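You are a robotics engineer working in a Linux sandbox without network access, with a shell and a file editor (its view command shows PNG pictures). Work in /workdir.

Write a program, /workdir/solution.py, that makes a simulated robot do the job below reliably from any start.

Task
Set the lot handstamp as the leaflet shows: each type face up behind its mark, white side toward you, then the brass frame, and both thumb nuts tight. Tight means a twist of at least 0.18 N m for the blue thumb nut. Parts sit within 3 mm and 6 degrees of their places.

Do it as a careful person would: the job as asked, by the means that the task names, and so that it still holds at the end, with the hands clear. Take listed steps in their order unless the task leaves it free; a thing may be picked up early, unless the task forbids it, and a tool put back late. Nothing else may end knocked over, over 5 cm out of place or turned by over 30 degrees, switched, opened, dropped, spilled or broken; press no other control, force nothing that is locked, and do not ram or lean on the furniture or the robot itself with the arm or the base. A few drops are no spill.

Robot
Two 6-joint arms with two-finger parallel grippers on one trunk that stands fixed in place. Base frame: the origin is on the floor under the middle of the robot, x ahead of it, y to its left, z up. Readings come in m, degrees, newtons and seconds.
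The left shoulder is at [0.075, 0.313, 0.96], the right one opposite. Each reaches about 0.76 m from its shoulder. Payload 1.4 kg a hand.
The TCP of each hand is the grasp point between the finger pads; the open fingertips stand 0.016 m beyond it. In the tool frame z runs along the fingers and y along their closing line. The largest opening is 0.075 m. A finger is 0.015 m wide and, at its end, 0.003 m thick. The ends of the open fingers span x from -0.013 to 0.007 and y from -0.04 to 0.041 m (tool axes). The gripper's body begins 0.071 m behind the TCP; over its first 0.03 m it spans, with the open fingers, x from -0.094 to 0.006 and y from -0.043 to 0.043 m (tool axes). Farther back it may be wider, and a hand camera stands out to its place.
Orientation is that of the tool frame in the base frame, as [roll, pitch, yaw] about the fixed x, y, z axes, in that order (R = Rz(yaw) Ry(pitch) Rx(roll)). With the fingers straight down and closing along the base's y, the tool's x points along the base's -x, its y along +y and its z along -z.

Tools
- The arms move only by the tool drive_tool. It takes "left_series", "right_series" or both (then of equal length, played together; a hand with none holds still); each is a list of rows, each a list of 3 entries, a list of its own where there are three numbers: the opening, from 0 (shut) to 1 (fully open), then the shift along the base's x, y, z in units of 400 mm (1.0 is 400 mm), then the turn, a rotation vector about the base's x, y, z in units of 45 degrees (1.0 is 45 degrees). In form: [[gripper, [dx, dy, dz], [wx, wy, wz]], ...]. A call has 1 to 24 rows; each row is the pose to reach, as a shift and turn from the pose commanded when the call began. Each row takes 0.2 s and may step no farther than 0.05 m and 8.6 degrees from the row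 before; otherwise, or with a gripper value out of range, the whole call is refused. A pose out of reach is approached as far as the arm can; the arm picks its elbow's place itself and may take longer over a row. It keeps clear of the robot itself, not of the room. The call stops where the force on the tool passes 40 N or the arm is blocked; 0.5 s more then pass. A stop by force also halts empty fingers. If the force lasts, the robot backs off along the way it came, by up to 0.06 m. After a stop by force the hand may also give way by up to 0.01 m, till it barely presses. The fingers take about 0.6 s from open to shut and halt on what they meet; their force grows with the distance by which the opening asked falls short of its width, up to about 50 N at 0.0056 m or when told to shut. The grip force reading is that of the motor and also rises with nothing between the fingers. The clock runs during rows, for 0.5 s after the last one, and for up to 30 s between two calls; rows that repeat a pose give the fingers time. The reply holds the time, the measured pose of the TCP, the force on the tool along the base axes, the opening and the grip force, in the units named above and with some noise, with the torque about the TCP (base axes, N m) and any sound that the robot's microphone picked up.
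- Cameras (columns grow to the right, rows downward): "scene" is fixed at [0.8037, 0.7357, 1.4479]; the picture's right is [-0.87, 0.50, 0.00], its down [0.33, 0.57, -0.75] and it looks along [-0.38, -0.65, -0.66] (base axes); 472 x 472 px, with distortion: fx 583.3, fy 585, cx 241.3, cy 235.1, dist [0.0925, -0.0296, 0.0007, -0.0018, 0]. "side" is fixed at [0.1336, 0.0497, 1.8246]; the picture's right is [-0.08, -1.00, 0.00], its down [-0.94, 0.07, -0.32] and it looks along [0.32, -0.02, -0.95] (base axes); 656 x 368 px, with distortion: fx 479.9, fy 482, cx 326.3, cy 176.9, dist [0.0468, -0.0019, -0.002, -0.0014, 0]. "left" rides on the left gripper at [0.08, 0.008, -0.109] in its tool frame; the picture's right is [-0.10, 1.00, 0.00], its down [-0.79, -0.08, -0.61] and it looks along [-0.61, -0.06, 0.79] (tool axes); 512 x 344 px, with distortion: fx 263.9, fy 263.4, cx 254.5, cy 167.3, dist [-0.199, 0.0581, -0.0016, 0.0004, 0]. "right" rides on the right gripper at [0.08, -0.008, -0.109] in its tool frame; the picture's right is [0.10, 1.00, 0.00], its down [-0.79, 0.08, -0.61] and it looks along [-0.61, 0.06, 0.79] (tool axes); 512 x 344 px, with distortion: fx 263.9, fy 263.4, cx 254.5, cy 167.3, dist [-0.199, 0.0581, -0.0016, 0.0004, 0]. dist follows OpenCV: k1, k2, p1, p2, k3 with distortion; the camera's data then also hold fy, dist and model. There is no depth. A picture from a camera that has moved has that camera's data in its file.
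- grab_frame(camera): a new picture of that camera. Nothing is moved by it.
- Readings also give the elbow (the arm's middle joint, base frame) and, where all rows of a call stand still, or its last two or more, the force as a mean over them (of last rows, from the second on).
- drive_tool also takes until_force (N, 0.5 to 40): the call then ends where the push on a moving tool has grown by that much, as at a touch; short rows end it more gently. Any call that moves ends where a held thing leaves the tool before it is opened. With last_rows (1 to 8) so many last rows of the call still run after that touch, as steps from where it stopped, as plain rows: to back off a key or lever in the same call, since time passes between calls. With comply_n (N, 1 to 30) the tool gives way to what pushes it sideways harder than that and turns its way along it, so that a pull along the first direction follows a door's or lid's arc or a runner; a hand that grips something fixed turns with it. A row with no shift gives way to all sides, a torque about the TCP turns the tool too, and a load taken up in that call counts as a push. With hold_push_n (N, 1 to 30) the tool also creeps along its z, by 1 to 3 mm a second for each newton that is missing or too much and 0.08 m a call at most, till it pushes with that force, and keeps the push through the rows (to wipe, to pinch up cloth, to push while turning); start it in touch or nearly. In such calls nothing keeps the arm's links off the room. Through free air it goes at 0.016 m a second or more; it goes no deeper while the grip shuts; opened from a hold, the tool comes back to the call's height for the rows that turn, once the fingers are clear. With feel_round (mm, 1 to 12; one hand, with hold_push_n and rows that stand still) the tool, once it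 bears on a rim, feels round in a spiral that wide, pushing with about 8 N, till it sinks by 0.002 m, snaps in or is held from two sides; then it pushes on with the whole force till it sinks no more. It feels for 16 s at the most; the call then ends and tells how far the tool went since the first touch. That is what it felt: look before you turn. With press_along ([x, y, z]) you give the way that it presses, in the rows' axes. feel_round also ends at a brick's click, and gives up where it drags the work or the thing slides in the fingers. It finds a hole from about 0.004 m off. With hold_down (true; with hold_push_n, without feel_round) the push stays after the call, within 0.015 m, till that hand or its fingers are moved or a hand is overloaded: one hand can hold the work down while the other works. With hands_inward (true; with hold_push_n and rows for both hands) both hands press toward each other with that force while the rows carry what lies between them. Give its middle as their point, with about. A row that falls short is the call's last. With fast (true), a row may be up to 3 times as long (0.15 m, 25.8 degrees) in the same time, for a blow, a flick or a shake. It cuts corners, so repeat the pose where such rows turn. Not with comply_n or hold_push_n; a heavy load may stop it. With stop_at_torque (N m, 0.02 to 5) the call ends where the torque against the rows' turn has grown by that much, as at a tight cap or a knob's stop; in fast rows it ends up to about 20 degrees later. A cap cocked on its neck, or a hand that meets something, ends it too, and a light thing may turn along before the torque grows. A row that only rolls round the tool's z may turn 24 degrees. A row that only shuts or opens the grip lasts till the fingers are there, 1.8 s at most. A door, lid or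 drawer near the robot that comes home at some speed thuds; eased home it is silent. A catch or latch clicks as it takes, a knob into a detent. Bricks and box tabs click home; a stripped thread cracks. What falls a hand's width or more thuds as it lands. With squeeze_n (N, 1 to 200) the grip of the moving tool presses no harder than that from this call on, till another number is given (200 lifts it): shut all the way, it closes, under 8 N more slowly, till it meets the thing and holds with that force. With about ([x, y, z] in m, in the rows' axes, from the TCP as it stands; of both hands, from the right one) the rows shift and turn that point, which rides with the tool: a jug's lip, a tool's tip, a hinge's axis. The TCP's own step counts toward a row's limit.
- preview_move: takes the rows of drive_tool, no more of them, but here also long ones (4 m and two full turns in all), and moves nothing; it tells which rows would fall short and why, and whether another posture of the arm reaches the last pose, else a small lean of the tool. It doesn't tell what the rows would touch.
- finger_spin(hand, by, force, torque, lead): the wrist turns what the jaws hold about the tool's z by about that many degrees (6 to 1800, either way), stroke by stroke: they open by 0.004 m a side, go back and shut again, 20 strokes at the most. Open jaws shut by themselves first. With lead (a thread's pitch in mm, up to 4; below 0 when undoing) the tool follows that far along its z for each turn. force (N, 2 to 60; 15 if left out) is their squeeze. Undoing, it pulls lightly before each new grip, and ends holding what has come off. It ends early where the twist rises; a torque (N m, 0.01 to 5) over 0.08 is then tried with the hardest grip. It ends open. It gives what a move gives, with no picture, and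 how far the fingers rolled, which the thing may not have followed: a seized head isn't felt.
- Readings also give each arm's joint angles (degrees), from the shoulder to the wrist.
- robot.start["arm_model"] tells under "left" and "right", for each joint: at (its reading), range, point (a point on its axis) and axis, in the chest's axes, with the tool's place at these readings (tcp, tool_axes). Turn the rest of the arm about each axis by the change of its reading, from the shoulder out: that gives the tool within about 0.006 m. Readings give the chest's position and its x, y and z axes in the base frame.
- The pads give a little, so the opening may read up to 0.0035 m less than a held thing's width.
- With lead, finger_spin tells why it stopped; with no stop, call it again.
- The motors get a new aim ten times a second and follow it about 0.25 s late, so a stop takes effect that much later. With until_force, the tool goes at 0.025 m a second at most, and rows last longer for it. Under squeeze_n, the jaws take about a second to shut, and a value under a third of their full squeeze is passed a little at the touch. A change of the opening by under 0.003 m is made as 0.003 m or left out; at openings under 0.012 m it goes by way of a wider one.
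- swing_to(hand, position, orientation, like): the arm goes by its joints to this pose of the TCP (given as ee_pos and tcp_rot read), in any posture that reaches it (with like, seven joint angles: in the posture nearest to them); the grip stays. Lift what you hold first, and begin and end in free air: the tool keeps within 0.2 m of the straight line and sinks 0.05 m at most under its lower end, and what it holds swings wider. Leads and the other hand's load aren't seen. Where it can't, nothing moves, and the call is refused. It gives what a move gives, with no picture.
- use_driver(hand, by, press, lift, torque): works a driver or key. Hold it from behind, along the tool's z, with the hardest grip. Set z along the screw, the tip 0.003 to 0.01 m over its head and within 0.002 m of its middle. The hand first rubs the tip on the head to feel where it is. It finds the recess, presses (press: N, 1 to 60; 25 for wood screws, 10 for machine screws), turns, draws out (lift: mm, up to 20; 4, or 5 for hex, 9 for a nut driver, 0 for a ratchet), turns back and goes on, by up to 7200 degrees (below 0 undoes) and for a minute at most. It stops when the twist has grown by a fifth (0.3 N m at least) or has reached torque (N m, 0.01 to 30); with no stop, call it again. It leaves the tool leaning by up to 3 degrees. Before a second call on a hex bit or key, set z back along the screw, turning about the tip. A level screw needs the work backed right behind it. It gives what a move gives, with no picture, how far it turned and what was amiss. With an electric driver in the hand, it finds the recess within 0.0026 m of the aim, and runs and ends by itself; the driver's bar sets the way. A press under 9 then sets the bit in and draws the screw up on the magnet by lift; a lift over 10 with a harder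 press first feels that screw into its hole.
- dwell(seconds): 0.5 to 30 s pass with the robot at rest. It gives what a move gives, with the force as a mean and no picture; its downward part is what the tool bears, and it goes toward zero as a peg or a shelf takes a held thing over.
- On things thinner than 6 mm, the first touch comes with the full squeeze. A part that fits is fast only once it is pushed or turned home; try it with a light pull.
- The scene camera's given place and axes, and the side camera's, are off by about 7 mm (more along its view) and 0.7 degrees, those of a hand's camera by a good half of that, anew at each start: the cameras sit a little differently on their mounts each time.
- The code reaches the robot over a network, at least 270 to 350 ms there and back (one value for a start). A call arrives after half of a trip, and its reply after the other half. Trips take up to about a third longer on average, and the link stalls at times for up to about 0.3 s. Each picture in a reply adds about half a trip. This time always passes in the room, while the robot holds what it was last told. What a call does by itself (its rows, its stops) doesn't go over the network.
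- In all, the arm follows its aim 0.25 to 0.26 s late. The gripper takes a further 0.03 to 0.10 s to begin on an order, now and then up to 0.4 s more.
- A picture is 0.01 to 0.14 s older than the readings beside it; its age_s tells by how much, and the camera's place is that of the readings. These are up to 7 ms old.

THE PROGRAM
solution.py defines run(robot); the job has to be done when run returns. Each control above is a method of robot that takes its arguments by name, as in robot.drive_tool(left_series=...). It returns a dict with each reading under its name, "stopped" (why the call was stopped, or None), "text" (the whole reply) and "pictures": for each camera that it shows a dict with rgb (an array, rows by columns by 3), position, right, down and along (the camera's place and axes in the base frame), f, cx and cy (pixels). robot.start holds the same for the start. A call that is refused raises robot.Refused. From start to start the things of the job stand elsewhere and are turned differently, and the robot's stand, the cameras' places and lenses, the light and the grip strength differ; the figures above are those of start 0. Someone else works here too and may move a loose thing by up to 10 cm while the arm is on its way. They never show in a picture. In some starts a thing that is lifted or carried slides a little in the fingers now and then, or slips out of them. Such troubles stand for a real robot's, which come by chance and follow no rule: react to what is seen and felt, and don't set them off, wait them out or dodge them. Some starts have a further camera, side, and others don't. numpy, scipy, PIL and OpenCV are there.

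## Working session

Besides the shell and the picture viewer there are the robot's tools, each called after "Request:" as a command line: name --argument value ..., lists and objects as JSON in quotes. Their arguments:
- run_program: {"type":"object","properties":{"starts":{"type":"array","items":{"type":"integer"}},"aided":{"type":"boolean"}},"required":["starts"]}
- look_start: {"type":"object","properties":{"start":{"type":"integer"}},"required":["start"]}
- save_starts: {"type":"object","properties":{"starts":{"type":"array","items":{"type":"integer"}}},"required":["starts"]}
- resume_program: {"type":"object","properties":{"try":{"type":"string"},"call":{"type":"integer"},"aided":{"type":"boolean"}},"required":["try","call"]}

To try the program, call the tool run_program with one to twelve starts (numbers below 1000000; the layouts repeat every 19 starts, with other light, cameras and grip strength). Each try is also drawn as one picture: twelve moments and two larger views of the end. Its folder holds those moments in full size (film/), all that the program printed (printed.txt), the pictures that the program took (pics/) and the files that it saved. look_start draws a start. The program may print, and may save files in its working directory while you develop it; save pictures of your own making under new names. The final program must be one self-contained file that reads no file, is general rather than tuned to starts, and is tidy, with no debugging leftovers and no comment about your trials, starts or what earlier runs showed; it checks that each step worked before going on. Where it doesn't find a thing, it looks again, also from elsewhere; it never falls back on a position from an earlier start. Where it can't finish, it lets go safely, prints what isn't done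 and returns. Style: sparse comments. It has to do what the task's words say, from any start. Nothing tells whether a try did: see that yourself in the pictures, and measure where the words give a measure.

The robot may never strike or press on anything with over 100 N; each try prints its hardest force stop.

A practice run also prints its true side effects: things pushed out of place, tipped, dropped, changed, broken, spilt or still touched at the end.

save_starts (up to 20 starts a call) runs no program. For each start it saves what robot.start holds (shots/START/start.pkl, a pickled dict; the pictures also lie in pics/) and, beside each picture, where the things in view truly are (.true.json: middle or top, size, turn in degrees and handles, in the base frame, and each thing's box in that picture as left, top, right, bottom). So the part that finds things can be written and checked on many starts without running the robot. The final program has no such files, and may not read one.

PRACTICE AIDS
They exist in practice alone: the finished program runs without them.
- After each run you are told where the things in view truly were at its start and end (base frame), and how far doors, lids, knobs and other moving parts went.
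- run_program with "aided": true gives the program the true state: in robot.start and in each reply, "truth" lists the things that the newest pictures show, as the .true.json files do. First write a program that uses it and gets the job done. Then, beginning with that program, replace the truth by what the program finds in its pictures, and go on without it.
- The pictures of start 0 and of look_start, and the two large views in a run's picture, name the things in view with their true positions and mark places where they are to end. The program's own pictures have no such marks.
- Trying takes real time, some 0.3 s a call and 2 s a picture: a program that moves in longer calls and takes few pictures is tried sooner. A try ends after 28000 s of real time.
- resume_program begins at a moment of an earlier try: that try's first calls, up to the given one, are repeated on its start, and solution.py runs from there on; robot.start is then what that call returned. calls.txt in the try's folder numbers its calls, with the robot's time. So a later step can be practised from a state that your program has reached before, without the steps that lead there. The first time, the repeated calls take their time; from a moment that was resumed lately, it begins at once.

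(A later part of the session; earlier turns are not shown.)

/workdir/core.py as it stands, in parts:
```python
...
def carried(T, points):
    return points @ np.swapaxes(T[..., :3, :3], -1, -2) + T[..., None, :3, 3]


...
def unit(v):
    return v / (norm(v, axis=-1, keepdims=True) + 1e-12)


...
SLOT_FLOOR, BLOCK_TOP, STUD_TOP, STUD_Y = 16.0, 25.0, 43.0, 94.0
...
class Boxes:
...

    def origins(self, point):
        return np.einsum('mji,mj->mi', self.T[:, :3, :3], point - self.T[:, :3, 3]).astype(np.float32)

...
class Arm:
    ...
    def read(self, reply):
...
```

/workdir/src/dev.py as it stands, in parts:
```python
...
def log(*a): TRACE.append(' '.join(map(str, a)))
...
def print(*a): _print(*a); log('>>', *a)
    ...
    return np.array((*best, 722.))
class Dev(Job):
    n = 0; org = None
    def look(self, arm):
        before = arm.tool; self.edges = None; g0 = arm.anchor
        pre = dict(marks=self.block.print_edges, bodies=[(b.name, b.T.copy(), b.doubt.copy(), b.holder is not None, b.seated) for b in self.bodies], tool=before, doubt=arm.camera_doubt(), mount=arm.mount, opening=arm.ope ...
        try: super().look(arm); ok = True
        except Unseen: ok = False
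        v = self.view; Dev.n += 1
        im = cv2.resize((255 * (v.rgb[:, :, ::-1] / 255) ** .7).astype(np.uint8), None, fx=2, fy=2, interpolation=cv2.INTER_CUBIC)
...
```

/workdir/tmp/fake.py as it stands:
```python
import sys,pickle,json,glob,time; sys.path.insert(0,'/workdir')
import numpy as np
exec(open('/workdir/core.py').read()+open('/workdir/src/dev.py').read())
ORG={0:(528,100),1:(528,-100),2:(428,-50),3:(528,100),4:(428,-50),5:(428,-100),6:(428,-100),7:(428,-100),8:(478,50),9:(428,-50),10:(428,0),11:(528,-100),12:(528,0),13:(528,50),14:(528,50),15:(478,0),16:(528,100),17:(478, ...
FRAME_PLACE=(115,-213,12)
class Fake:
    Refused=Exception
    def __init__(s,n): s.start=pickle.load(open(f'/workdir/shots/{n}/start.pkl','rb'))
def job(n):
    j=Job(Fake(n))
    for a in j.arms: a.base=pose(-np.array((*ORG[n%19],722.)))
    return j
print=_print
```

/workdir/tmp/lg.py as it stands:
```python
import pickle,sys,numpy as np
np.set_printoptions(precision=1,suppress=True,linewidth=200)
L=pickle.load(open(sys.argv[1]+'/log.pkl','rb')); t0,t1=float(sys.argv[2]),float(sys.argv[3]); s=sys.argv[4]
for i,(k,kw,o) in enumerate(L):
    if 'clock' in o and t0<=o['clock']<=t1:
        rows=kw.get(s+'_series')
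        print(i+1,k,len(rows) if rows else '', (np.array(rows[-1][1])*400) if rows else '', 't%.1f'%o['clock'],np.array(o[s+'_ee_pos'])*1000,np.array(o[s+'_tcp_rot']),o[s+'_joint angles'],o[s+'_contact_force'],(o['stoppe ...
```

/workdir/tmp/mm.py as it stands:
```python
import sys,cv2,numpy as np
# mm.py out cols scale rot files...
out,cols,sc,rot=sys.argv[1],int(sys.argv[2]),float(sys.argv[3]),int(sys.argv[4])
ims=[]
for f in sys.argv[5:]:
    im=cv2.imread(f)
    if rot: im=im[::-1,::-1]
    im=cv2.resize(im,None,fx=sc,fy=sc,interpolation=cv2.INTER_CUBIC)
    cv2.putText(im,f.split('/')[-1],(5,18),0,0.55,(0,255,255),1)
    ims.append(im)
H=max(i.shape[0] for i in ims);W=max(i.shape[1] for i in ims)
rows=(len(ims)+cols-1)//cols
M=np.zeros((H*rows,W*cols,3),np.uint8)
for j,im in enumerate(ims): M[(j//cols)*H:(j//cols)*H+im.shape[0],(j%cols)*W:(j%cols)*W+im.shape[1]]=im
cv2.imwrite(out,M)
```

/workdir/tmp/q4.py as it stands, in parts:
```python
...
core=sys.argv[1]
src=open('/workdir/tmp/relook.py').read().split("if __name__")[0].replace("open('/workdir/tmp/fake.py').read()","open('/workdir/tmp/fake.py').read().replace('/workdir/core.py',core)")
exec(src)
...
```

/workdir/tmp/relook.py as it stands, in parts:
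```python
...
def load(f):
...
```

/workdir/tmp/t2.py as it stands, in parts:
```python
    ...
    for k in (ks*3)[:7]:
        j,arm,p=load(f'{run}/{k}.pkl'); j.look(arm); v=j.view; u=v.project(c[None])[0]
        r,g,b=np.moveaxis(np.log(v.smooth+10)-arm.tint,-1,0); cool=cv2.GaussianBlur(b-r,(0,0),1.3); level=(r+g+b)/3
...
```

```bash
cd /workdir; cp core.py tmp/core_059.py; cat tmp/fin2.py | head -30; python tmp/fin2.py runs/059; grep -n -B25 -A12 "is not on its stud" runs/059_start230/trace.txt | cut -c1-210
```

```text
import sys,glob,re
for f in sorted(glob.glob('runs/%s*/trace.txt'%sys.argv[1])):
    print(f[5:17]); cur={}; on=False; lines=open(f).read().split('\n')
    last=max([i for i,l in enumerate(lines) if l.startswith('done add_type')] or [0])
    for l in lines[last:]:
        m=re.match(r'  offset type (.).*-> (.*)',l)
        if m: 
            if m[2]!='None': cur[m[1]]=float(m[2])
        elif cur and (len(cur)==8 or l.startswith('done')):
            print('    '+' '.join('%4.1f'%cur.get(g,9) for g in 'LOT47293')); cur={}
        if l.startswith('done') and 'add_type' not in l: print('  ',l)
232-  offset type L[0.4 -48.0 15.9 | 0.0 0.1 0.1] -> 1.6
233-done inspect clock 564 cpu 1
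234-checkpoint c278 call 278
235-  pick right nut[15.9 -210.8 -0.3 | -0.1 -0.1 -35.5] y150 t0 c0.0
236-    k097 r t570 0.70 [0.5 0.3 -0.3 | 0.3 -0.1 -0.1] block:70/14 nut:96/60 nut:90/79  
237-    k098 r t573 0.71 [-0.2 -1.3 0.6 | -0.0 -0.0 -0.1] block:69/7 F:100/3 1:81/42 nut:83/64 nut:74/81  
238-     send 2 [17.2 -213.3 17.8 | -0.3 0.2 114.2] F[0.2, 0.8, 1.7] M[0.04, 0.01, -0.02] o25.1 f20
239-    k099 r t577 0.75 [0.3 -0.4 0.6 | 0.0 -0.2 -0.0] 1:83/67 nut:95/31 nut:83/102  
240-    k100 r t579 0.67 [0.3 0.3 0.7 | 0.2 -0.5 -0.1] block:46/11 nut:100/31 nut:86/75 held [18.1 -210.2 46.9 | 0.6 -0.3 -35.8]  TRUE[-0.   0.3 -0.4] y77 t0/1
241-    k101 r t587 0.77 [-0.9 0.3 -0.8 | -0.3 0.3 0.2] block:94/92 9:76/26 3:51/31 nut:88/28 held [-2.7 94.7 65.9 | -0.2 0.8 0.5]  TRUE[0.6 0.3 0.6] y76 t0/1
242-    k102 r t594 0.73 [0.0 -1.4 -1.6 | -0.3 0.3 -0.0] block:94/109 9:52/50 2:66/31 3:62/46 nut:80/29 held [0.2 93.0 46.0 | -0.2 0.3 0.0]  TRUE[-0.3  0.   0.5] y77 t1/0
243-    k103 r t601 0.74 [1.0 -1.4 -0.5 | -0.1 0.1 -0.2] block:97/104 9:56/46 2:69/30 3:60/43 nut:82/26 held [1.1 94.0 52.4 | 0.1 0.2 -0.1]  TRUE[-0.1  0.1  1.1] y77 t1/0
244-     tremble  [1.6 93.2 42.1 | -0.0 -0.1 -0.0] F[-0.5, 0.2, 0.1] M[0.0, 0.0, -0.04] o24.8 f26
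245-     tremble push [0.1 94.4 39.1 | 0.0 0.2 -0.0] F[1.7, 2.4, 1.6] M[-0.13, 0.08, 0.0] o24.6 f26
246-    k104 r t612 0.73 [-0.2 -0.3 -0.3 | -0.1 0.1 0.1] block:93/116 9:63/43 2:70/30 3:60/46 nut:91/27 held [-0.3 94.1 38.7 | -0.1 0.2 0.1]  TRUE[ 0.2 -0.1  0.8] y79 t0/0
247-  strokes_for [ 0.2 94.2 32.9] -> (right 10 120 -50)
248-    k105 r t618 0.72 [-0.4 0.5 0.6 | -0.2 -0.2 0.4] block:60/41 3:58/42 nut:100/63  
249-    k106 r t620 0.72 [-0.2 -0.9 -0.5 | -0.2 0.1 0.1] block:78/58 9:55/52 2:62/54 3:55/53 nut:96/75  
250-     send 1 [3.0 88.4 53.8 | 10.1 -5.9 119.8] F[-2.7, -1.2, 0.1] M[0.01, -0.07, 0.02] o26.5 f11
251-     send 26 [-0.6 99.1 59.8 | -3.6 -9.7 -49.9] F[0.4, -1.0, -0.1] M[0.02, -0.01, 0.01] o26.5 f10
252-     send 1 [5.0 89.3 59.0 | 10.0 -6.0 119.8] F[-0.6, -1.2, 0.0] M[0.0, -0.03, 0.03] o0.0 f0
253-     send 26 [-0.2 99.2 59.8 | -3.9 -9.7 -50.1] F[-0.3, 0.2, 0.0] M[0.03, 0.0, 0.01] o0.0 f0
254-    k107 r t657 0.64 [2.4 -1.5 0.3 | -0.1 -0.1 -0.2] block:87/63 9:62/46 2:58/53 3:54/57 nut:0/66  
255-    k108 r t657 0.66 [0.0 0.1 0.1 | -0.0 0.0 0.0] block:85/59 9:56/49 2:61/53 3:53/56 nut:6/58  
256-    k109 r t657 0.66 [-0.0 0.1 -0.1 | -0.0 0.0 0.0] block:78/63 9:52/49 2:65/50 3:62/58 nut:7/66  
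257:>> Trouble: the nut is not on its stud
258-  clear_hand
259-     send 4 [7.1 85.8 95.9 | 10.3 -5.3 119.1] F[-0.2, 0.1, 0.5] M[0.04, -0.02, 0.01] o41.4 f0
260-  pick right nut[25.0 -264.8 -0.0 | 0.4 0.1 -106.5] y150 t10 c0.2
261-    k110 r t670 0.78 [1.6 3.4 -2.1 | 0.2 -0.5 -0.2] block:100/20 nut:71/62  
262-    k111 r t673 0.78 [-1.4 0.7 -1.0 | 0.0 0.1 -0.1] block:100/21 nut:68/62  
263-     send 2 [24.5 -266.2 17.6 | -3.8 9.2 43.0] F[0.4, 0.3, 0.5] M[0.05, 0.01, 0.03] o26.2 f21
264-    k112 r t677 0.75 [-0.7 -0.0 -0.5 | 0.1 0.0 -0.0] block:100/16 1:78/73 nut:79/32  
265-    k113 r t680 0.79 [0.1 0.2 -1.3 | 0.0 -0.0 0.0] block:100/25 nut:57/37 held [25.2 -264.9 41.7 | -0.7 -0.1 -106.8]  TRUE[-0.3 -0.2  0.8] y-73 t0/1
266-    k114 r t689 0.75 [-0.6 0.1 2.1 | 0.0 0.3 0.2] block:72/110 3:72/21 nut:100/31 held [-1.1 92.8 69.0 | 0.2 0.9 0.4]  TRUE[-1.   0.2 -0.5] y-73 t0/1
267-    k115 r t692 0.80 [0.4 -1.7 -0.3 | -0.0 0.3 -0.1] block:82/117 9:76/23 2:84/21 3:81/35 nut:100/32 held [0.7 92.3 49.3 | -0.1 0.3 -0.2]  TRUE[-0.8  0.7 -0.8] y-73 t0/0
268-    k116 r t700 0.78 [-0.8 0.1 0.1 | -0.1 0.1 0.1] block:80/125 9:76/24 2:83/20 3:82/24 nut:100/31 held [-0.7 93.7 48.8 | 0.1 0.3 0.2]  TRUE[-1.3  0.4 -0.3] y-73 t0/0
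269-     tremble  [0.1 94.5 42.9 | -0.0 -0.0 -0.0] F[-1.1, -0.6, -0.7] M[0.0, 0.0, 0.01] o26.0 f20
```

```bash
cd /workdir; python tmp/fin2.py 059 | grep -v done | paste -s -d' ' | sed 's/059/\n059/g' | cut -c1-250; cat > tmp/g1.py <<'E'
exec(open('/workdir/core.py').read())
import pickle,glob,sys
np.set_printoptions(precision=1,suppress=True,linewidth=200)
src=open('/workdir/src/dev.py').read(); exec(src[src.index('def origin'):src.index('class Dev')])
ALL=[]
for run in sorted(glob.glob('runs/%s*'%sys.argv[1])):
    org=None; out=[]
    tr=open(run+'/trace.txt').read().split('\n'); ks=[]; on=False
    for l in tr:
        if 'strokes_for' in l: on=True; ks.append(l.split('->')[1])
        if l.startswith('done') or l.startswith('>>'): on=False
        if on and l.startswith('    k'): ks.append(l.split()[0])
    import json
    n=int(run.split('start')[1])%19
    org={0:(528,100),3:(528,100),16:(528,100),1:(528,-100),11:(528,-100),2:(428,-50),4:(428,-50),9:(428,-50),5:(428,-100),6:(428,-100),7:(428,-100),8:(478,50),17:(478,50),18:(478,50),10:(428,0),12:(528,0),13:(528,50),14:(528,50),15:(478,0)}[n]; org=np.r_[org,722.]
    for k in ks:
        if k[0]!='k': out.append('\n   '+k); continue
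        p=pickle.load(open(f'{run}/{k}.pkl','rb'))
        if len(p['after'])!=len(p['bodies']): continue
        nuts=[T for b,T in zip(p['bodies'],p['after']) if b[0]=='nut' and b[4]]
        if not nuts: continue
        T=min(nuts,key=lambda T:norm(T[:3,3]-p['tool'][:3,3])); B=p['after'][1]
        seat=carried(B,np.array([[0,np.sign(T[1,3])*STUD_Y,33.]]))[0]
        sight=unit(T[:3,3]+13*Z-p['T'][:3,3]); miss=seat-T[:3,3]
        h=T[2,3]+sight[2]*(miss[:2]@sight[:2])/(sight[:2]@sight[:2]+.03)-seat[2]
        th=p['truth']; th=th['things'] if isinstance(th,dict) else th
        c=[np.array(t['centre'])*1000-org for t in th if t['name'].endswith('nut')]
        if not c: continue
        c=min(c,key=lambda c:norm(c-seat)); true=c[2]-6.5-33
        if norm(c[:2]-seat[:2])>5: continue
        out.append('%.1f/%.1f'%(T[2,3]-33-true,h-true)); ALL.append((T[2,3]-33-true,h-true,norm(sight[:2]),true))
    print(run[5:],' '.join(out))
A=np.array(ALL); print(A.mean(0),A.std(0))
E
python tmp/g1.py 059
```

```text
059_start230      2.9  2.4  2.1  1.6  1.3  1.0  0.6  0.2      2.5  2.2  1.8  1.4  0.9  0.6  0.2 -0.0      1.9  1.5  1.3  1.0  0.7  0.6  0.3  0.1      1.7  1.3  1.1  0.8  0.9  0.7  0.3  0.0      1.6  1.3  1.1  0.8  0.6  0.6  0.3  0.1      1.9  1.6  1.
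059_start231     -0.0 -0.4 -0.9 -1.2 -1.4 -2.1 -2.4 -2.9      0.5  0.3 -0.1 -0.5 -0.7 -1.3 -1.7 -2.2      0.2 -0.0 -0.3 -0.7  0.3  0.0 -0.3 -0.7      0.4  0.1 -0.2 -0.6  0.5  0.2 -0.1 -0.5      0.2 -0.0 -0.2 -0.6  0.4 -0.1 -0.4 -1.0 
059_start233      2.9  2.4  2.1  1.6  1.5  0.8  0.4 -0.1      2.7  2.2  1.8  1.4  1.3  0.6  0.1 -0.2      2.0  1.7  1.3  1.1  1.3  0.6  0.1 -0.1      1.8  1.4  1.1  0.9  1.0  0.6  0.3 -0.0      1.8  1.5  1.2  0.9  1.1  0.7  0.3 -0.0      1.2  0.8  0.
059_start235      0.1 -0.3 -0.7 -1.2 -1.4 -2.2 -2.6 -3.0      0.0 -0.6 -1.0 -1.3 -1.7 -1.9 -2.3 -2.3      0.2 -0.3 -0.7 -0.9 -1.0 -1.1 -1.5 -2.0      0.3 -0.4 -0.8 -1.0 -0.8 -0.8 -1.0 -1.4      0.3 -0.4 -0.7 -1.3 -0.7 -0.8 -0.9 -1.4      1.1  0.8  0.
059_start237      3.0  2.4  2.2  1.7  1.6  0.9  0.5 -0.1      2.2  1.8  1.4  1.0  0.6  0.3 -0.2 -0.4      1.7  1.4  1.0  0.7  0.4  0.4 -0.0 -0.2      1.3  0.9  0.7  0.3  0.6  0.4  0.1 -0.2      1.3  0.9  0.6  0.2  0.6  0.4 -0.0 -0.2      1.3  1.0  0.
059_start239      2.9  2.4  2.1  1.7  1.2  1.0  0.6  0.2      2.8  2.2  1.8  1.4  1.2  0.6  0.2 -0.4      1.9  1.4  1.1  0.8  0.9  0.6  0.2 -0.1      1.5  1.2  0.9  0.6  0.9  0.5  0.2 -0.1      1.6  1.2  0.9  0.6  0.9  0.6  0.2 -0.1      1.6  1.2  1.
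059_start241      0.3  0.1 -0.4 -1.3 -1.2 -1.8 -2.4 -2.7      1.1  0.3  0.1 -0.2 -0.6 -1.1 -1.5 -1.8      1.2  0.4  0.1 -0.5  1.5  0.5  0.5 -0.2      0.6  0.3  0.0 -0.6  1.1  0.8  0.5  0.1      0.4 -0.2 -0.4 -0.6  0.7  0.4 -0.2 -0.4 
059_start243      2.3  2.3  1.9  1.6  1.2  0.8  0.2 -0.1      2.3  2.4  2.0  1.3  1.3  1.0  0.6  0.2      2.0  1.4  1.2  1.0  1.3  1.0  0.6  0.2      1.2  0.5  0.2 -0.0  1.3  0.6  0.2 -0.1      1.2  0.5  0.2 -0.0  1.0  0.7  0.2  0.0      1.3  1.1  0.
059_start230 
    (right 10 120 -50) 0.0/-0.1 0.3/-0.0 
    (right 10 120 -50) 0.1/-0.1 0.2/-0.1 -0.4/-0.6 0.0/-0.1 -0.3/-0.5 -0.4/-0.5 -0.3/-0.5 0.3/0.1 0.1/0.1 0.3/0.2 0.2/0.0 -0.2/-0.3 0.2/0.1 -0.5/-0.5 -0.1/-0.1 
    (right 10 110 -60) -0.4/-0.5 0.0/-0.1 -0.2/-0.4 -0.5/-0.6 -0.4/-0.5 0.2/0.1 0.5/0.3 0.3/0.1 -0.3/-0.3 0.3/0.1 -0.5/-0.5 -0.6/-0.6 0.0/-0.0 -0.2/-0.2 0.4/0.3 0.2/0.1
059_start231 
    (left 10 70 -100) -0.3/0.0 0.1/-0.1 -0.7/-0.8 -0.6/-0.6 -0.6/-0.5 -0.8/-0.5 -0.5/-0.3 0.1/-0.1 0.5/0.4 0.5/0.6 0.3/0.3 
    (right 40 90 -20) 0.0/0.1 0.0/0.1 -0.4/-0.3 -0.6/-0.5 -0.8/-0.6 0.1/0.2 -0.1/0.1 0.1/0.2
059_start233 
    (right 10 110 -60) 0.0/-0.3 0.1/-0.3 0.4/0.1 0.2/-0.4 0.1/-0.4 0.3/-0.2 0.9/0.5 1.0/0.4 0.4/-0.1 0.3/-0.1 0.2/-0.2 0.4/-0.1 0.6/-0.1 0.4/-0.0 0.6/-0.0 0.6/-0.0 0.5/0.0 
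    (right 10 100 -70) 0.1/-0.0 0.3/-0.3 -0.3/-0.7 -0.2/-0.8 0.0/-0.3 -0.2/-0.8 0.3/-0.2 -0.1/-0.8 -0.2/-0.8 -0.3/-0.9 0.3/-0.3 0.1/-0.4 0.3/-0.2 0.4/-0.2 -0.4/-0.8 0.5/0.1 0.9/0.0 0.5/-0.1
059_start235 
    (right 10 110 -60) -0.6/-0.7 -0.3/-0.1 -0.1/0.1 0.1/-0.0 -0.6/-0.3 -0.5/-0.4 -0.5/-0.4 -0.1/0.0 -0.7/-0.6 -0.7/-0.6 0.3/0.4 -0.2/-0.0 0.4/0.3 0.3/0.6 -0.1/0.1 -0.2/-0.2 0.1/0.3 
    (right 10 100 -70) 0.1/0.2 0.4/0.0 0.3/0.1 0.3/-0.0 0.5/0.2 0.3/0.0 0.0/-0.3 -0.3/-0.6 0.7/0.5 -0.0/-0.5 0.4/0.5 0.9/0.5 -0.0/-0.3 0.9/0.6 0.2/-0.0 0.8/0.6
059_start237 
    (right 10 120 -50) 0.4/-0.0 0.3/-0.0 -0.1/-0.6 0.2/-0.0 0.4/0.1 0.5/0.0 0.4/0.1 -0.0/-0.4 0.4/0.1 0.1/-0.3 0.5/0.2 0.5/0.3 0.7/0.4 0.8/0.5 0.4/0.1 0.1/-0.1 
    (right 10 110 -60) 0.1/-0.4 0.4/-0.3 0.4/-0.1 -0.1/-0.7 -0.3/-0.8 -0.1/-0.8 0.4/-0.3 -0.0/-0.7 -0.1/-0.8 -0.3/-0.8 -0.3/-0.8 -0.3/-1.0 -0.3/-0.9 -0.5/-1.0 -0.6/-1.0 -0.7/-1.1 0.0/-0.5 0.4/-0.1 -0.4/-0.7 0.2/-0.2
059_start239 
    (right 40 100 -30) -0.9/-0.5 -0.2/0.0 -0.2/0.0 -0.2/0.0 -0.3/-0.0 -0.3/-0.1 -0.4/-0.2 -0.1/0.1 -0.2/0.1 
    (right 10 100 -70) 0.4/0.1 0.3/-0.1 0.1/-0.1 0.4/0.1 0.4/0.2 0.5/0.1 0.4/0.1 -0.2/-0.6 -0.1/-0.5 0.5/0.3
059_start241 
    (left 10 60 -110) -0.3/-0.1 -0.2/-0.0 -0.1/0.1 0.1/0.3 0.1/0.4 0.3/0.4 0.2/0.5 0.2/0.4 0.4/0.5 0.2/0.4 0.4/0.5 -0.0/0.2 
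    (right 40 100 -40) 0.1/0.4 0.0/0.1 -0.2/-0.1 -0.3/-0.3 -0.6/-0.5 -0.7/-0.6 -0.8/-0.8 -0.1/-0.1
059_start243 
    (left 10 60 -110) -0.1/-0.2 -0.1/-0.2 -0.4/-0.2 -0.5/-0.4 -0.2/-0.3 -0.5/-0.6 -0.8/-0.7 -0.5/-0.5 -0.5/-0.5 -0.4/-0.5 -0.5/-0.5 -0.5/-0.6 -0.3/-0.2 -0.4/-0.4 -0.5/-0.5 0.1/0.1 0.1/-0.1 
    (right 10 110 -60) 0.3/0.0 0.4/0.1 -0.2/-0.5 -0.1/-0.3 -0.2/-0.6 -0.0/-0.3 0.0/-0.5 -0.1/-0.4 0.4/-0.0 0.3/-0.2 0.2/-0.2 0.0/-0.2 0.7/0.4 0.5/0.1 0.4/-0.0 0.8/0.4 0.8/0.4 0.5/0.2
[ 0.  -0.2  0.7  3.8] [0.4 0.4 0.1 2. ]
```

```bash
cd /workdir; python tmp/lg.py runs/059_start230 611 660 right | cut -c1-220; python - <<'E'
import pickle,numpy as np
L=pickle.load(open('/workdir/runs/059_start230/log.pkl','rb'))
for i,(k,kw,o) in enumerate(L):
    if 295<=i<=312:
        th=o.get('truth') or []; th=th['things'] if isinstance(th,dict) else th
        print(i+1,k,o.get('clock'),[(t['centre'],t.get('tilt')) for t in th if t['name'].endswith('nut') and t['centre'][1]>-.1],[l for l in o.get('text','').split('\n') if not l.startswith(('left','right','chest','clock'))][:3])
E
```

```text
298 drive_tool 24 [-4.4 -2.6 -8.3] t611.8 [424.2  54.8 787.9] [-176.9    0.3  -31.1] [48.8, 58.2, 0.0, 61.8, 56.9, 89.1, -100.0] [1.7, 2.4, 1.6] 
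300 drive_tool 2 [0. 0. 0.] t614.0 [423.4  52.8 786.5] [-177.3    0.5  -31.2] [48.8, 58.2, 0.0, 62.1, 57.0, 89.1, -100.0] [1.4, 0.0, 0.4] 
301 drive_tool 3 [ 5.1  1.9 43.4] t615.5 [423.9  51.4 813.8] [-177.6    0.4  -31.2] [48.6, 56.5, 0.0, 59.1, 62.1, 89.1, -100.1] [-0.5, 0.0, -1.0] 
302 drive_tool 7 [ -1.1  -5.6 -11.5] t618.1 [426.4  50.6 819.9] [-177.6   12.   -60.4] [44.9, 58.6, 0.0, 52.5, 63.4, 79.1, -74.0] [-1.8, -1.0, -0.1] 
304 drive_tool 3 [ -1.5  -1.1 -35.3] t620.2 [425.2  50.6 788.6] [-177.7   12.   -60.9] [44.9, 60.2, 0.0, 56.7, 57.5, 79.1, -73.4] [-1.2, -0.7, 0.6] 
306 drive_tool 1 [0. 0. 0.] t623.0 [425.3  49.9 783.6] [-177.6   12.1  -60.9] [44.9, 60.3, 0.0, 57.7, 56.3, 79.0, -73.4] [-2.7, -1.2, 0.1] 
307 drive_tool 24 [-0.6  9.1  5.9] t628.6 [422.4  60.8 790.2] [175.8   9.  141.4] [42.7, 60.1, 0.0, 56.7, 57.7, 98.3, 80.7] [0.4, -0.5, -1.0] 
308 drive_tool 2 [1.1 0.6 0. ] t629.9 [424.4  61.4 790.1] [175.9   8.3 128. ] [42.7, 60.3, 0.0, 56.4, 59.9, 98.6, 94.2] [0.4, -1.0, -0.1] 
309 drive_tool 1 [0. 0. 0.] t631.4 [422.9  59.9 790. ] [176.5   8.3 128. ] [42.7, 60.3, 0.0, 56.4, 60.4, 98.6, 94.1] [-1.3, -0.8, 0.0] 
310 drive_tool 24 [-2.1 -5.2 -0.7] t637.1 [427.3  51.1 790.6] [-177.5   12.9  -74.7] [44.7, 59.8, 0.0, 57.1, 54.6, 80.0, -59.7] [0.6, 1.1, 0.2] 
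311 drive_tool 2 [ 1.1  0.2 -0.3] t638.4 [430.   52.1 791. ] [-176.6   12.2  -60.7] [44.7, 60.1, 0.0, 56.4, 56.9, 79.2, -73.6] [-0.1, -1.2, 0.0] 
312 drive_tool 1 [0. 0. 0.] t641.7 [427.3  50.6 788.5] [-177.5   11.9  -60.8] [44.9, 60.5, 0.0, 56.2, 57.7, 79.3, -73.6] [-0.6, -1.2, 0.0] 
313 drive_tool 24 [-0.2  4.3  0.1] t647.8 [422.5  60.  789.4] [176.1   9.3 141.5] [42.7, 60.3, 0.0, 56.5, 57.9, 98.5, 80.5] [-1.7, -1.0, 0.3] 
314 drive_tool 2 [1.1 0.6 0. ] t649.0 [424.8  61.5 790. ] [176.1   8.4 127.8] [42.7, 60.6, 0.0, 55.9, 60.3, 98.7, 94.3] [-0.3, 0.2, 0.0] 
315 drive_tool 1 [0. 0. 0.] t650.4 [423.5  59.6 789.8] [176.7   8.6 127.8] [42.7, 60.7, 0.0, 55.6, 61.1, 98.8, 94.4] [-1.0, -1.7, 0.5] 
316 drive_tool 24 [-2.  -5.1 -0.4] t656.1 [426.6  51.2 789.3] [-177.8   13.2  -74.6] [44.6, 59.8, 0.0, 57.4, 54.3, 79.7, -59.8] [0.6, -0.8, -0.1] 
317 drive_tool 2 [ 1.1  0.2 -0.3] t657.3 [426.1  49.5 788.7] [-177.6   12.2  -61.2] [44.7, 60.0, 0.0, 57.0, 57.2, 78.9, -73.3] [-2.8, -2.6, 0.5] 
296 grab_frame None [([0.429, 0.044, 0.782], 1)] ['taken']
297 drive_tool 606.1 [([0.429, 0.044, 0.771], 1)] []
298 drive_tool 611.8 [([0.428, 0.044, 0.768], 0)] []
299 grab_frame None [([0.428, 0.044, 0.768], 0)] ['taken']
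300 drive_tool 614.0 [([0.428, 0.044, 0.768], 0)] []
301 drive_tool 615.5 [([0.428, 0.044, 0.768], 0)] []
302 drive_tool 618.1 [([0.428, 0.044, 0.768], 0)] []
303 grab_frame None [([0.428, 0.044, 0.768], 0)] ['taken']
304 drive_tool 620.2 [([0.428, 0.044, 0.768], 0)] []
305 grab_frame None [([0.428, 0.044, 0.768], 0)] ['taken']
306 drive_tool 623.0 [([0.428, 0.044, 0.768], 0)] []
307 drive_tool 628.6 [([0.429, 0.047, 0.774], 1)] []
308 drive_tool 629.9 [([0.43, 0.047, 0.774], 1)] []
309 drive_tool 631.4 [([0.44, 0.055, 0.769], 89)] []
310 drive_tool 637.1 [([0.438, 0.054, 0.768], 90)] []
311 drive_tool 638.4 [([0.437, 0.056, 0.769], 93)] []
312 drive_tool 641.7 [([0.412, 0.118, 0.735], 58)] []
313 drive_tool 647.8 [([0.417, 0.109, 0.729], 3)] []
```

```bash
cd /workdir; grep -n -B26 -A14 "does not sit right" runs/059_start235/trace.txt | cut -c1-210
```

```text
86-    k042 r t217 0.70 [1.8 -3.0 -0.8 | -0.0 0.1 -0.2] 4:77/67  
87-    k043 r t219 0.79 [-0.1 -0.8 -0.4 | -0.2 0.1 -0.1] block:100/25 7:70/43 4:81/89  
88-     settle 1.2 [-1.4 -2.5 -1.7 | -0.3 0.4 -0.1] F[-2.5, -2.6, 0.1] M[0.01, -0.01, 0.03] o30.4 f0
89-     send 2 [18.5 177.6 38.3 | 23.9 -23.9 88.6] F[-0.2, 0.9, -0.1] M[-0.01, 0.03, 0.0] o15.4 f19
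90-    k044 r t226 0.73 [-0.1 -0.5 -0.4 | -0.2 0.2 -0.2] block:60/53 2:70/51 7:67/14 4:58/77  
91-    k045 r t228 0.77 [-1.1 0.3 -0.5 | -0.0 0.1 0.2] 7:89/10 4:81/72 held [16.5 173.1 42.2 | -0.7 0.9 0.3]  TRUE[ 0.2 -1.4  0.1] y-2 t2/1
92-    k046 r t234 0.77 [0.8 1.0 0.6 | 0.1 -0.0 0.1] block:94/206 O:54/61 T:66/67 4:84/92 held [-1.9 -4.4 59.0 | -0.7 4.4 -0.0]  TRUE[ 1.5 -0.8  0.3] y-2 t6/4
93-    k047 r t237 0.81 [-0.0 -0.3 0.0 | -0.3 -0.0 0.1] block:91/183 L:73/62 O:71/59 T:54/54 4:91/25 held [-1.4 -5.4 23.6 | -0.1 3.2 1.3] SLID [4.4 -0.0 7.4 | 0.0 -0.0 -0.0]  TRUE[ 1.4 -0.7  8.7] y-3 t5/3
94-     work [2.9 -6.4 17.1 | 0.6 4.0 0.1] F[1.4, -0.5, 7.1] M[-0.09, -0.03, -0.01] o15.4 f19
95-     work [4.2 -7.9 16.6 | 1.2 -0.9 0.5] F[1.9, 1.5, 1.1] M[-0.01, -0.01, -0.03] o15.4 f19
96-    k048 r t248 0.80 [-0.4 0.8 0.1 | -0.1 -0.1 0.2] block:88/228 L:72/62 O:82/60 T:80/55 4:85/15 held [3.7 -8.2 16.1 | 1.1 -0.6 0.5]  TRUE[ 0.5 -0.5  9.2] y-2 t1/1
97-    k049 r t251 0.71 [0.3 -0.8 0.0 | 0.1 -0.0 -0.0] block:88/251 O:67/64 T:68/51 4:1/64  
98-  offset type 4[0.0 -8.2 15.9 | -0.0 0.0 0.1] -> None
99-  check_line
100-  view_from [ -0.1 -28.9  46.5] 50
101-    k050 r t256 0.79 [-0.4 0.3 -0.2 | 0.1 -0.2 -0.2] block:82/461  
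102-  offset type L[0.1 -49.8 15.9 | -0.0 0.0 0.1] -> 0.1
103-  offset type O[0.1 -36.1 15.9 | -0.0 0.0 0.1] -> -0.4
104-  offset type T[0.0 -22.2 15.9 | -0.0 0.0 0.1] -> -0.7
105-  offset type 4[0.0 -8.2 15.9 | -0.0 0.0 0.1] -> None
106-  view_from [ 0.  -8.2 46.6] 50
107-    k051 r t260 0.79 [0.1 0.5 -0.5 | -0.1 0.0 0.0] block:80/343  
108-  offset type 4[0.0 -8.2 15.9 | -0.0 0.0 0.1] -> None
109-  view_from [ 0.  -8.2 46.6] 50
110-    k052 r t263 0.73 [-0.9 1.6 0.1 | -0.2 -0.1 0.2] block:81/461  
111-  offset type 4[0.0 -8.2 15.9 | -0.0 0.0 0.1] -> None
112:>> Trouble: the type 4 does not sit right
113-  view_from [ 17.1 305.7  18.7] 55 None 1.8 0
114-    k053 l t273 0.77 [-0.3 -0.2 0.5 | -0.5 0.2 -0.2] block:100/6  
115-    k054 l t273 0.77 [0.2 -0.0 -0.1 | -0.0 -0.0 -0.0] block:100/6  
116-   stock +type 5[16.8 305.3 0.0 | -0.0 0.0 1.9]
117-  view_from [ 16.8 305.3  18.7] 55 None 1.9 4
118-    k055 l t277 0.76 [0.4 1.5 -0.3 | 0.0 0.1 0.2] block:100/1  
119-  view_from [ 0.  -8.2 15. ] 90
120-    k056 l t282 0.82 [6.3 2.5 -6.3 | 1.0 -0.5 0.2] block:91/313  
121-  view_from [-10   0  15] 90
122-    k057 l t290 0.81 [-0.1 -0.4 0.1 | 0.1 0.1 -0.0] block:88/303  
123-   stock +type ?[-23.0 15.5 43.8 | 71.7 57.4 -45.6]
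124-  view_from [-19.8  -2.9  44.2] 55 None 276.4 0
125-    k058 l t295 0.83 [2.3 1.5 0.2 | -0.2 0.0 0.2] block:94/245 ?:49/47  
126-   stock -type ?[-24.6 16.3 43.6 | 66.4 59.6 -50.1] +type ?[-25.5 -4.3 27.6 | 47.7 53.2 -61.8]
```

```bash
cd /workdir; python tmp/mm.py tmp/v.png 2 0.7 0 runs/059_start235/k046.jpg runs/059_start235/k047.jpg runs/059_start235/k048.jpg runs/059_start235/k050.jpg; grep -h SLID runs/05[5-9]*/trace.txt | cut -c1-20,50-260 | sed 's/.*\(held\)/\1/' | head -40; cat tmp/relook.py
```

```text
held [-117.0 229.8 29.0 | -8.5 1.0 -10.2] SLID [-0.4 0.0 -0.4 | -0.0 8.0 -0.0]  TRUE[ 0.4  1.6 -0.6] y0 t1/9
held [0.0 32.5 33.3 | 6.6 4.1 -0.5] SLID [0.0 -0.0 0.2 | 0.0 -8.0 0.0]  TRUE[-0.3 -2.4  0.1] y0 t7/8
held [-2.6 218.1 49.9 | 68.9 -57.4 -66.8] SLID [-1.7 0.0 -1.5 | 0.0 0.0 0.0]  TRUE[ 1.  -0.4 -0.9] y-13 t81/83
held [-61.0 3.3 24.2 | -2.5 2.0 -30.1] SLID [0.1 0.0 4.7 | -0.0 0.0 0.0]  TRUE[0.2 0.1 1. ] y0 t3/3
held [-47.1 -19.3 37.8 | -30.4 -111.4 111.3] SLID [0.6 -0.0 2.1 | 0.0 0.0 0.0]  TRUE[ 1.7 -0.3 -0.7] y-1 t91/90
held [2.6 94.8 56.1 | -0.2 -0.4 1.0] SLID [0.8 0.0 -4.3 | 0.0 0.0 0.0]  TRUE[-4.5 -2.8 -4.6] y-51 t3/0
held [-3.4 -51.2 28.7 | 1.7 4.3 -0.4] SLID [1.2 0.0 2.7 | 0.0 -0.0 -0.0]  TRUE[0.1 1.7 0.6] y0 t5/5
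held [-0.0 -48.7 54.1 | -3.0 -0.1 -0.0] SLID [-1.2 -0.0 -2.7 | 0.0 -0.0 0.0]  TRUE[ 0.  -0.3  0.1] y0 t3/3
held [-1.4 -5.4 23.6 | -0.1 3.2 1.3] SLID [4.4 -0.0 7.4 | 0.0 -0.0 -0.0]  TRUE[ 1.4 -0.7  8.7] y-3 t5/3
held [-44.4 -259.6 44.1 | -1.7 0.5 1.3] SLID [1.0 0.0 1.7 | -0.0 0.0 0.0]  TRUE[ 0.2 -2.   0.2] y-0 t2/2
held [-2.8 -30.1 61.4 | -1.5 4.3 -0.7] SLID [-1.1 0.0 -1.8 | 0.0 0.0 -0.0]  TRUE[ 0.5 -0.3 -0.1] y-0 t5/5
held [-45.0 -303.4 42.3 | -1.1 0.5 0.5] SLID [1.3 -0.0 2.3 | -0.0 -0.0 0.0]  TRUE[ 0.9 -1.9  0.9] y-0 t1/1
exec(open('/workdir/tmp/fake.py').read())
class StubArm:
    held=None
    def __init__(s,p): s.p=p; s.mount=p['mount']; s.side=p['side']; s.opening=p['opening']; s.tint=p['tint']; s.tool=p['tool']; s.extra=0; s.grip=s.anchor=s.taken=p['grip']
    def picture(s):
        v=View(s.p['pic'],s.tool@s.mount); v.hide_hand(s.tool,s.opening); return v
    def camera_doubt(s): return s.p['doubt']+s.extra*spread(4,1)+1e-9*np.eye(6)
    def distrust(s): s.extra+=1
    def learn(s,T,d): s.tool=T@inv(s.mount)
    def carry(s): pass
def load(f):
    p=pickle.load(open(f,'rb')); j=Job.__new__(Job); j.rng=np.random.default_rng(0); j.found={}; j.last_seen={}; j.line=[]; j.frame=None; j.bodies=[]; arm=StubArm(p)
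    for name,T,doubt,held,seated in p['bodies']:
        b={'board':make_board,'block':make_block,'leaflet':make_leaflet}[name]() if name in('board','block','leaflet') else make_type(name[-1],T) if name.startswith('type') else make_nut(T) if name.endswith('nut') else make_frame(T)
        b.T,b.doubt,b.seated,b.sure=T,doubt,seated,True
        if held: b.holder=arm; arm.held=b
        j.bodies.append(b)
    j.board,j.block,j.leaflet=j.bodies[:3]; j.block.print_edges=p['marks']
    return j,arm,p
if __name__=='__main__':
    for f in sys.argv[1:]:
        j,arm,p=load(f+'.pkl')
        try: j.look(arm)
        except Unseen: pass
        print(f,'%.2f'%j.share,s6(gap(arm.tool,p['tool'])),' '.join('%s:%d/%d'%(b.name.split()[-1],100*x[1],x[0]) for b,x in j.found.items()))
```

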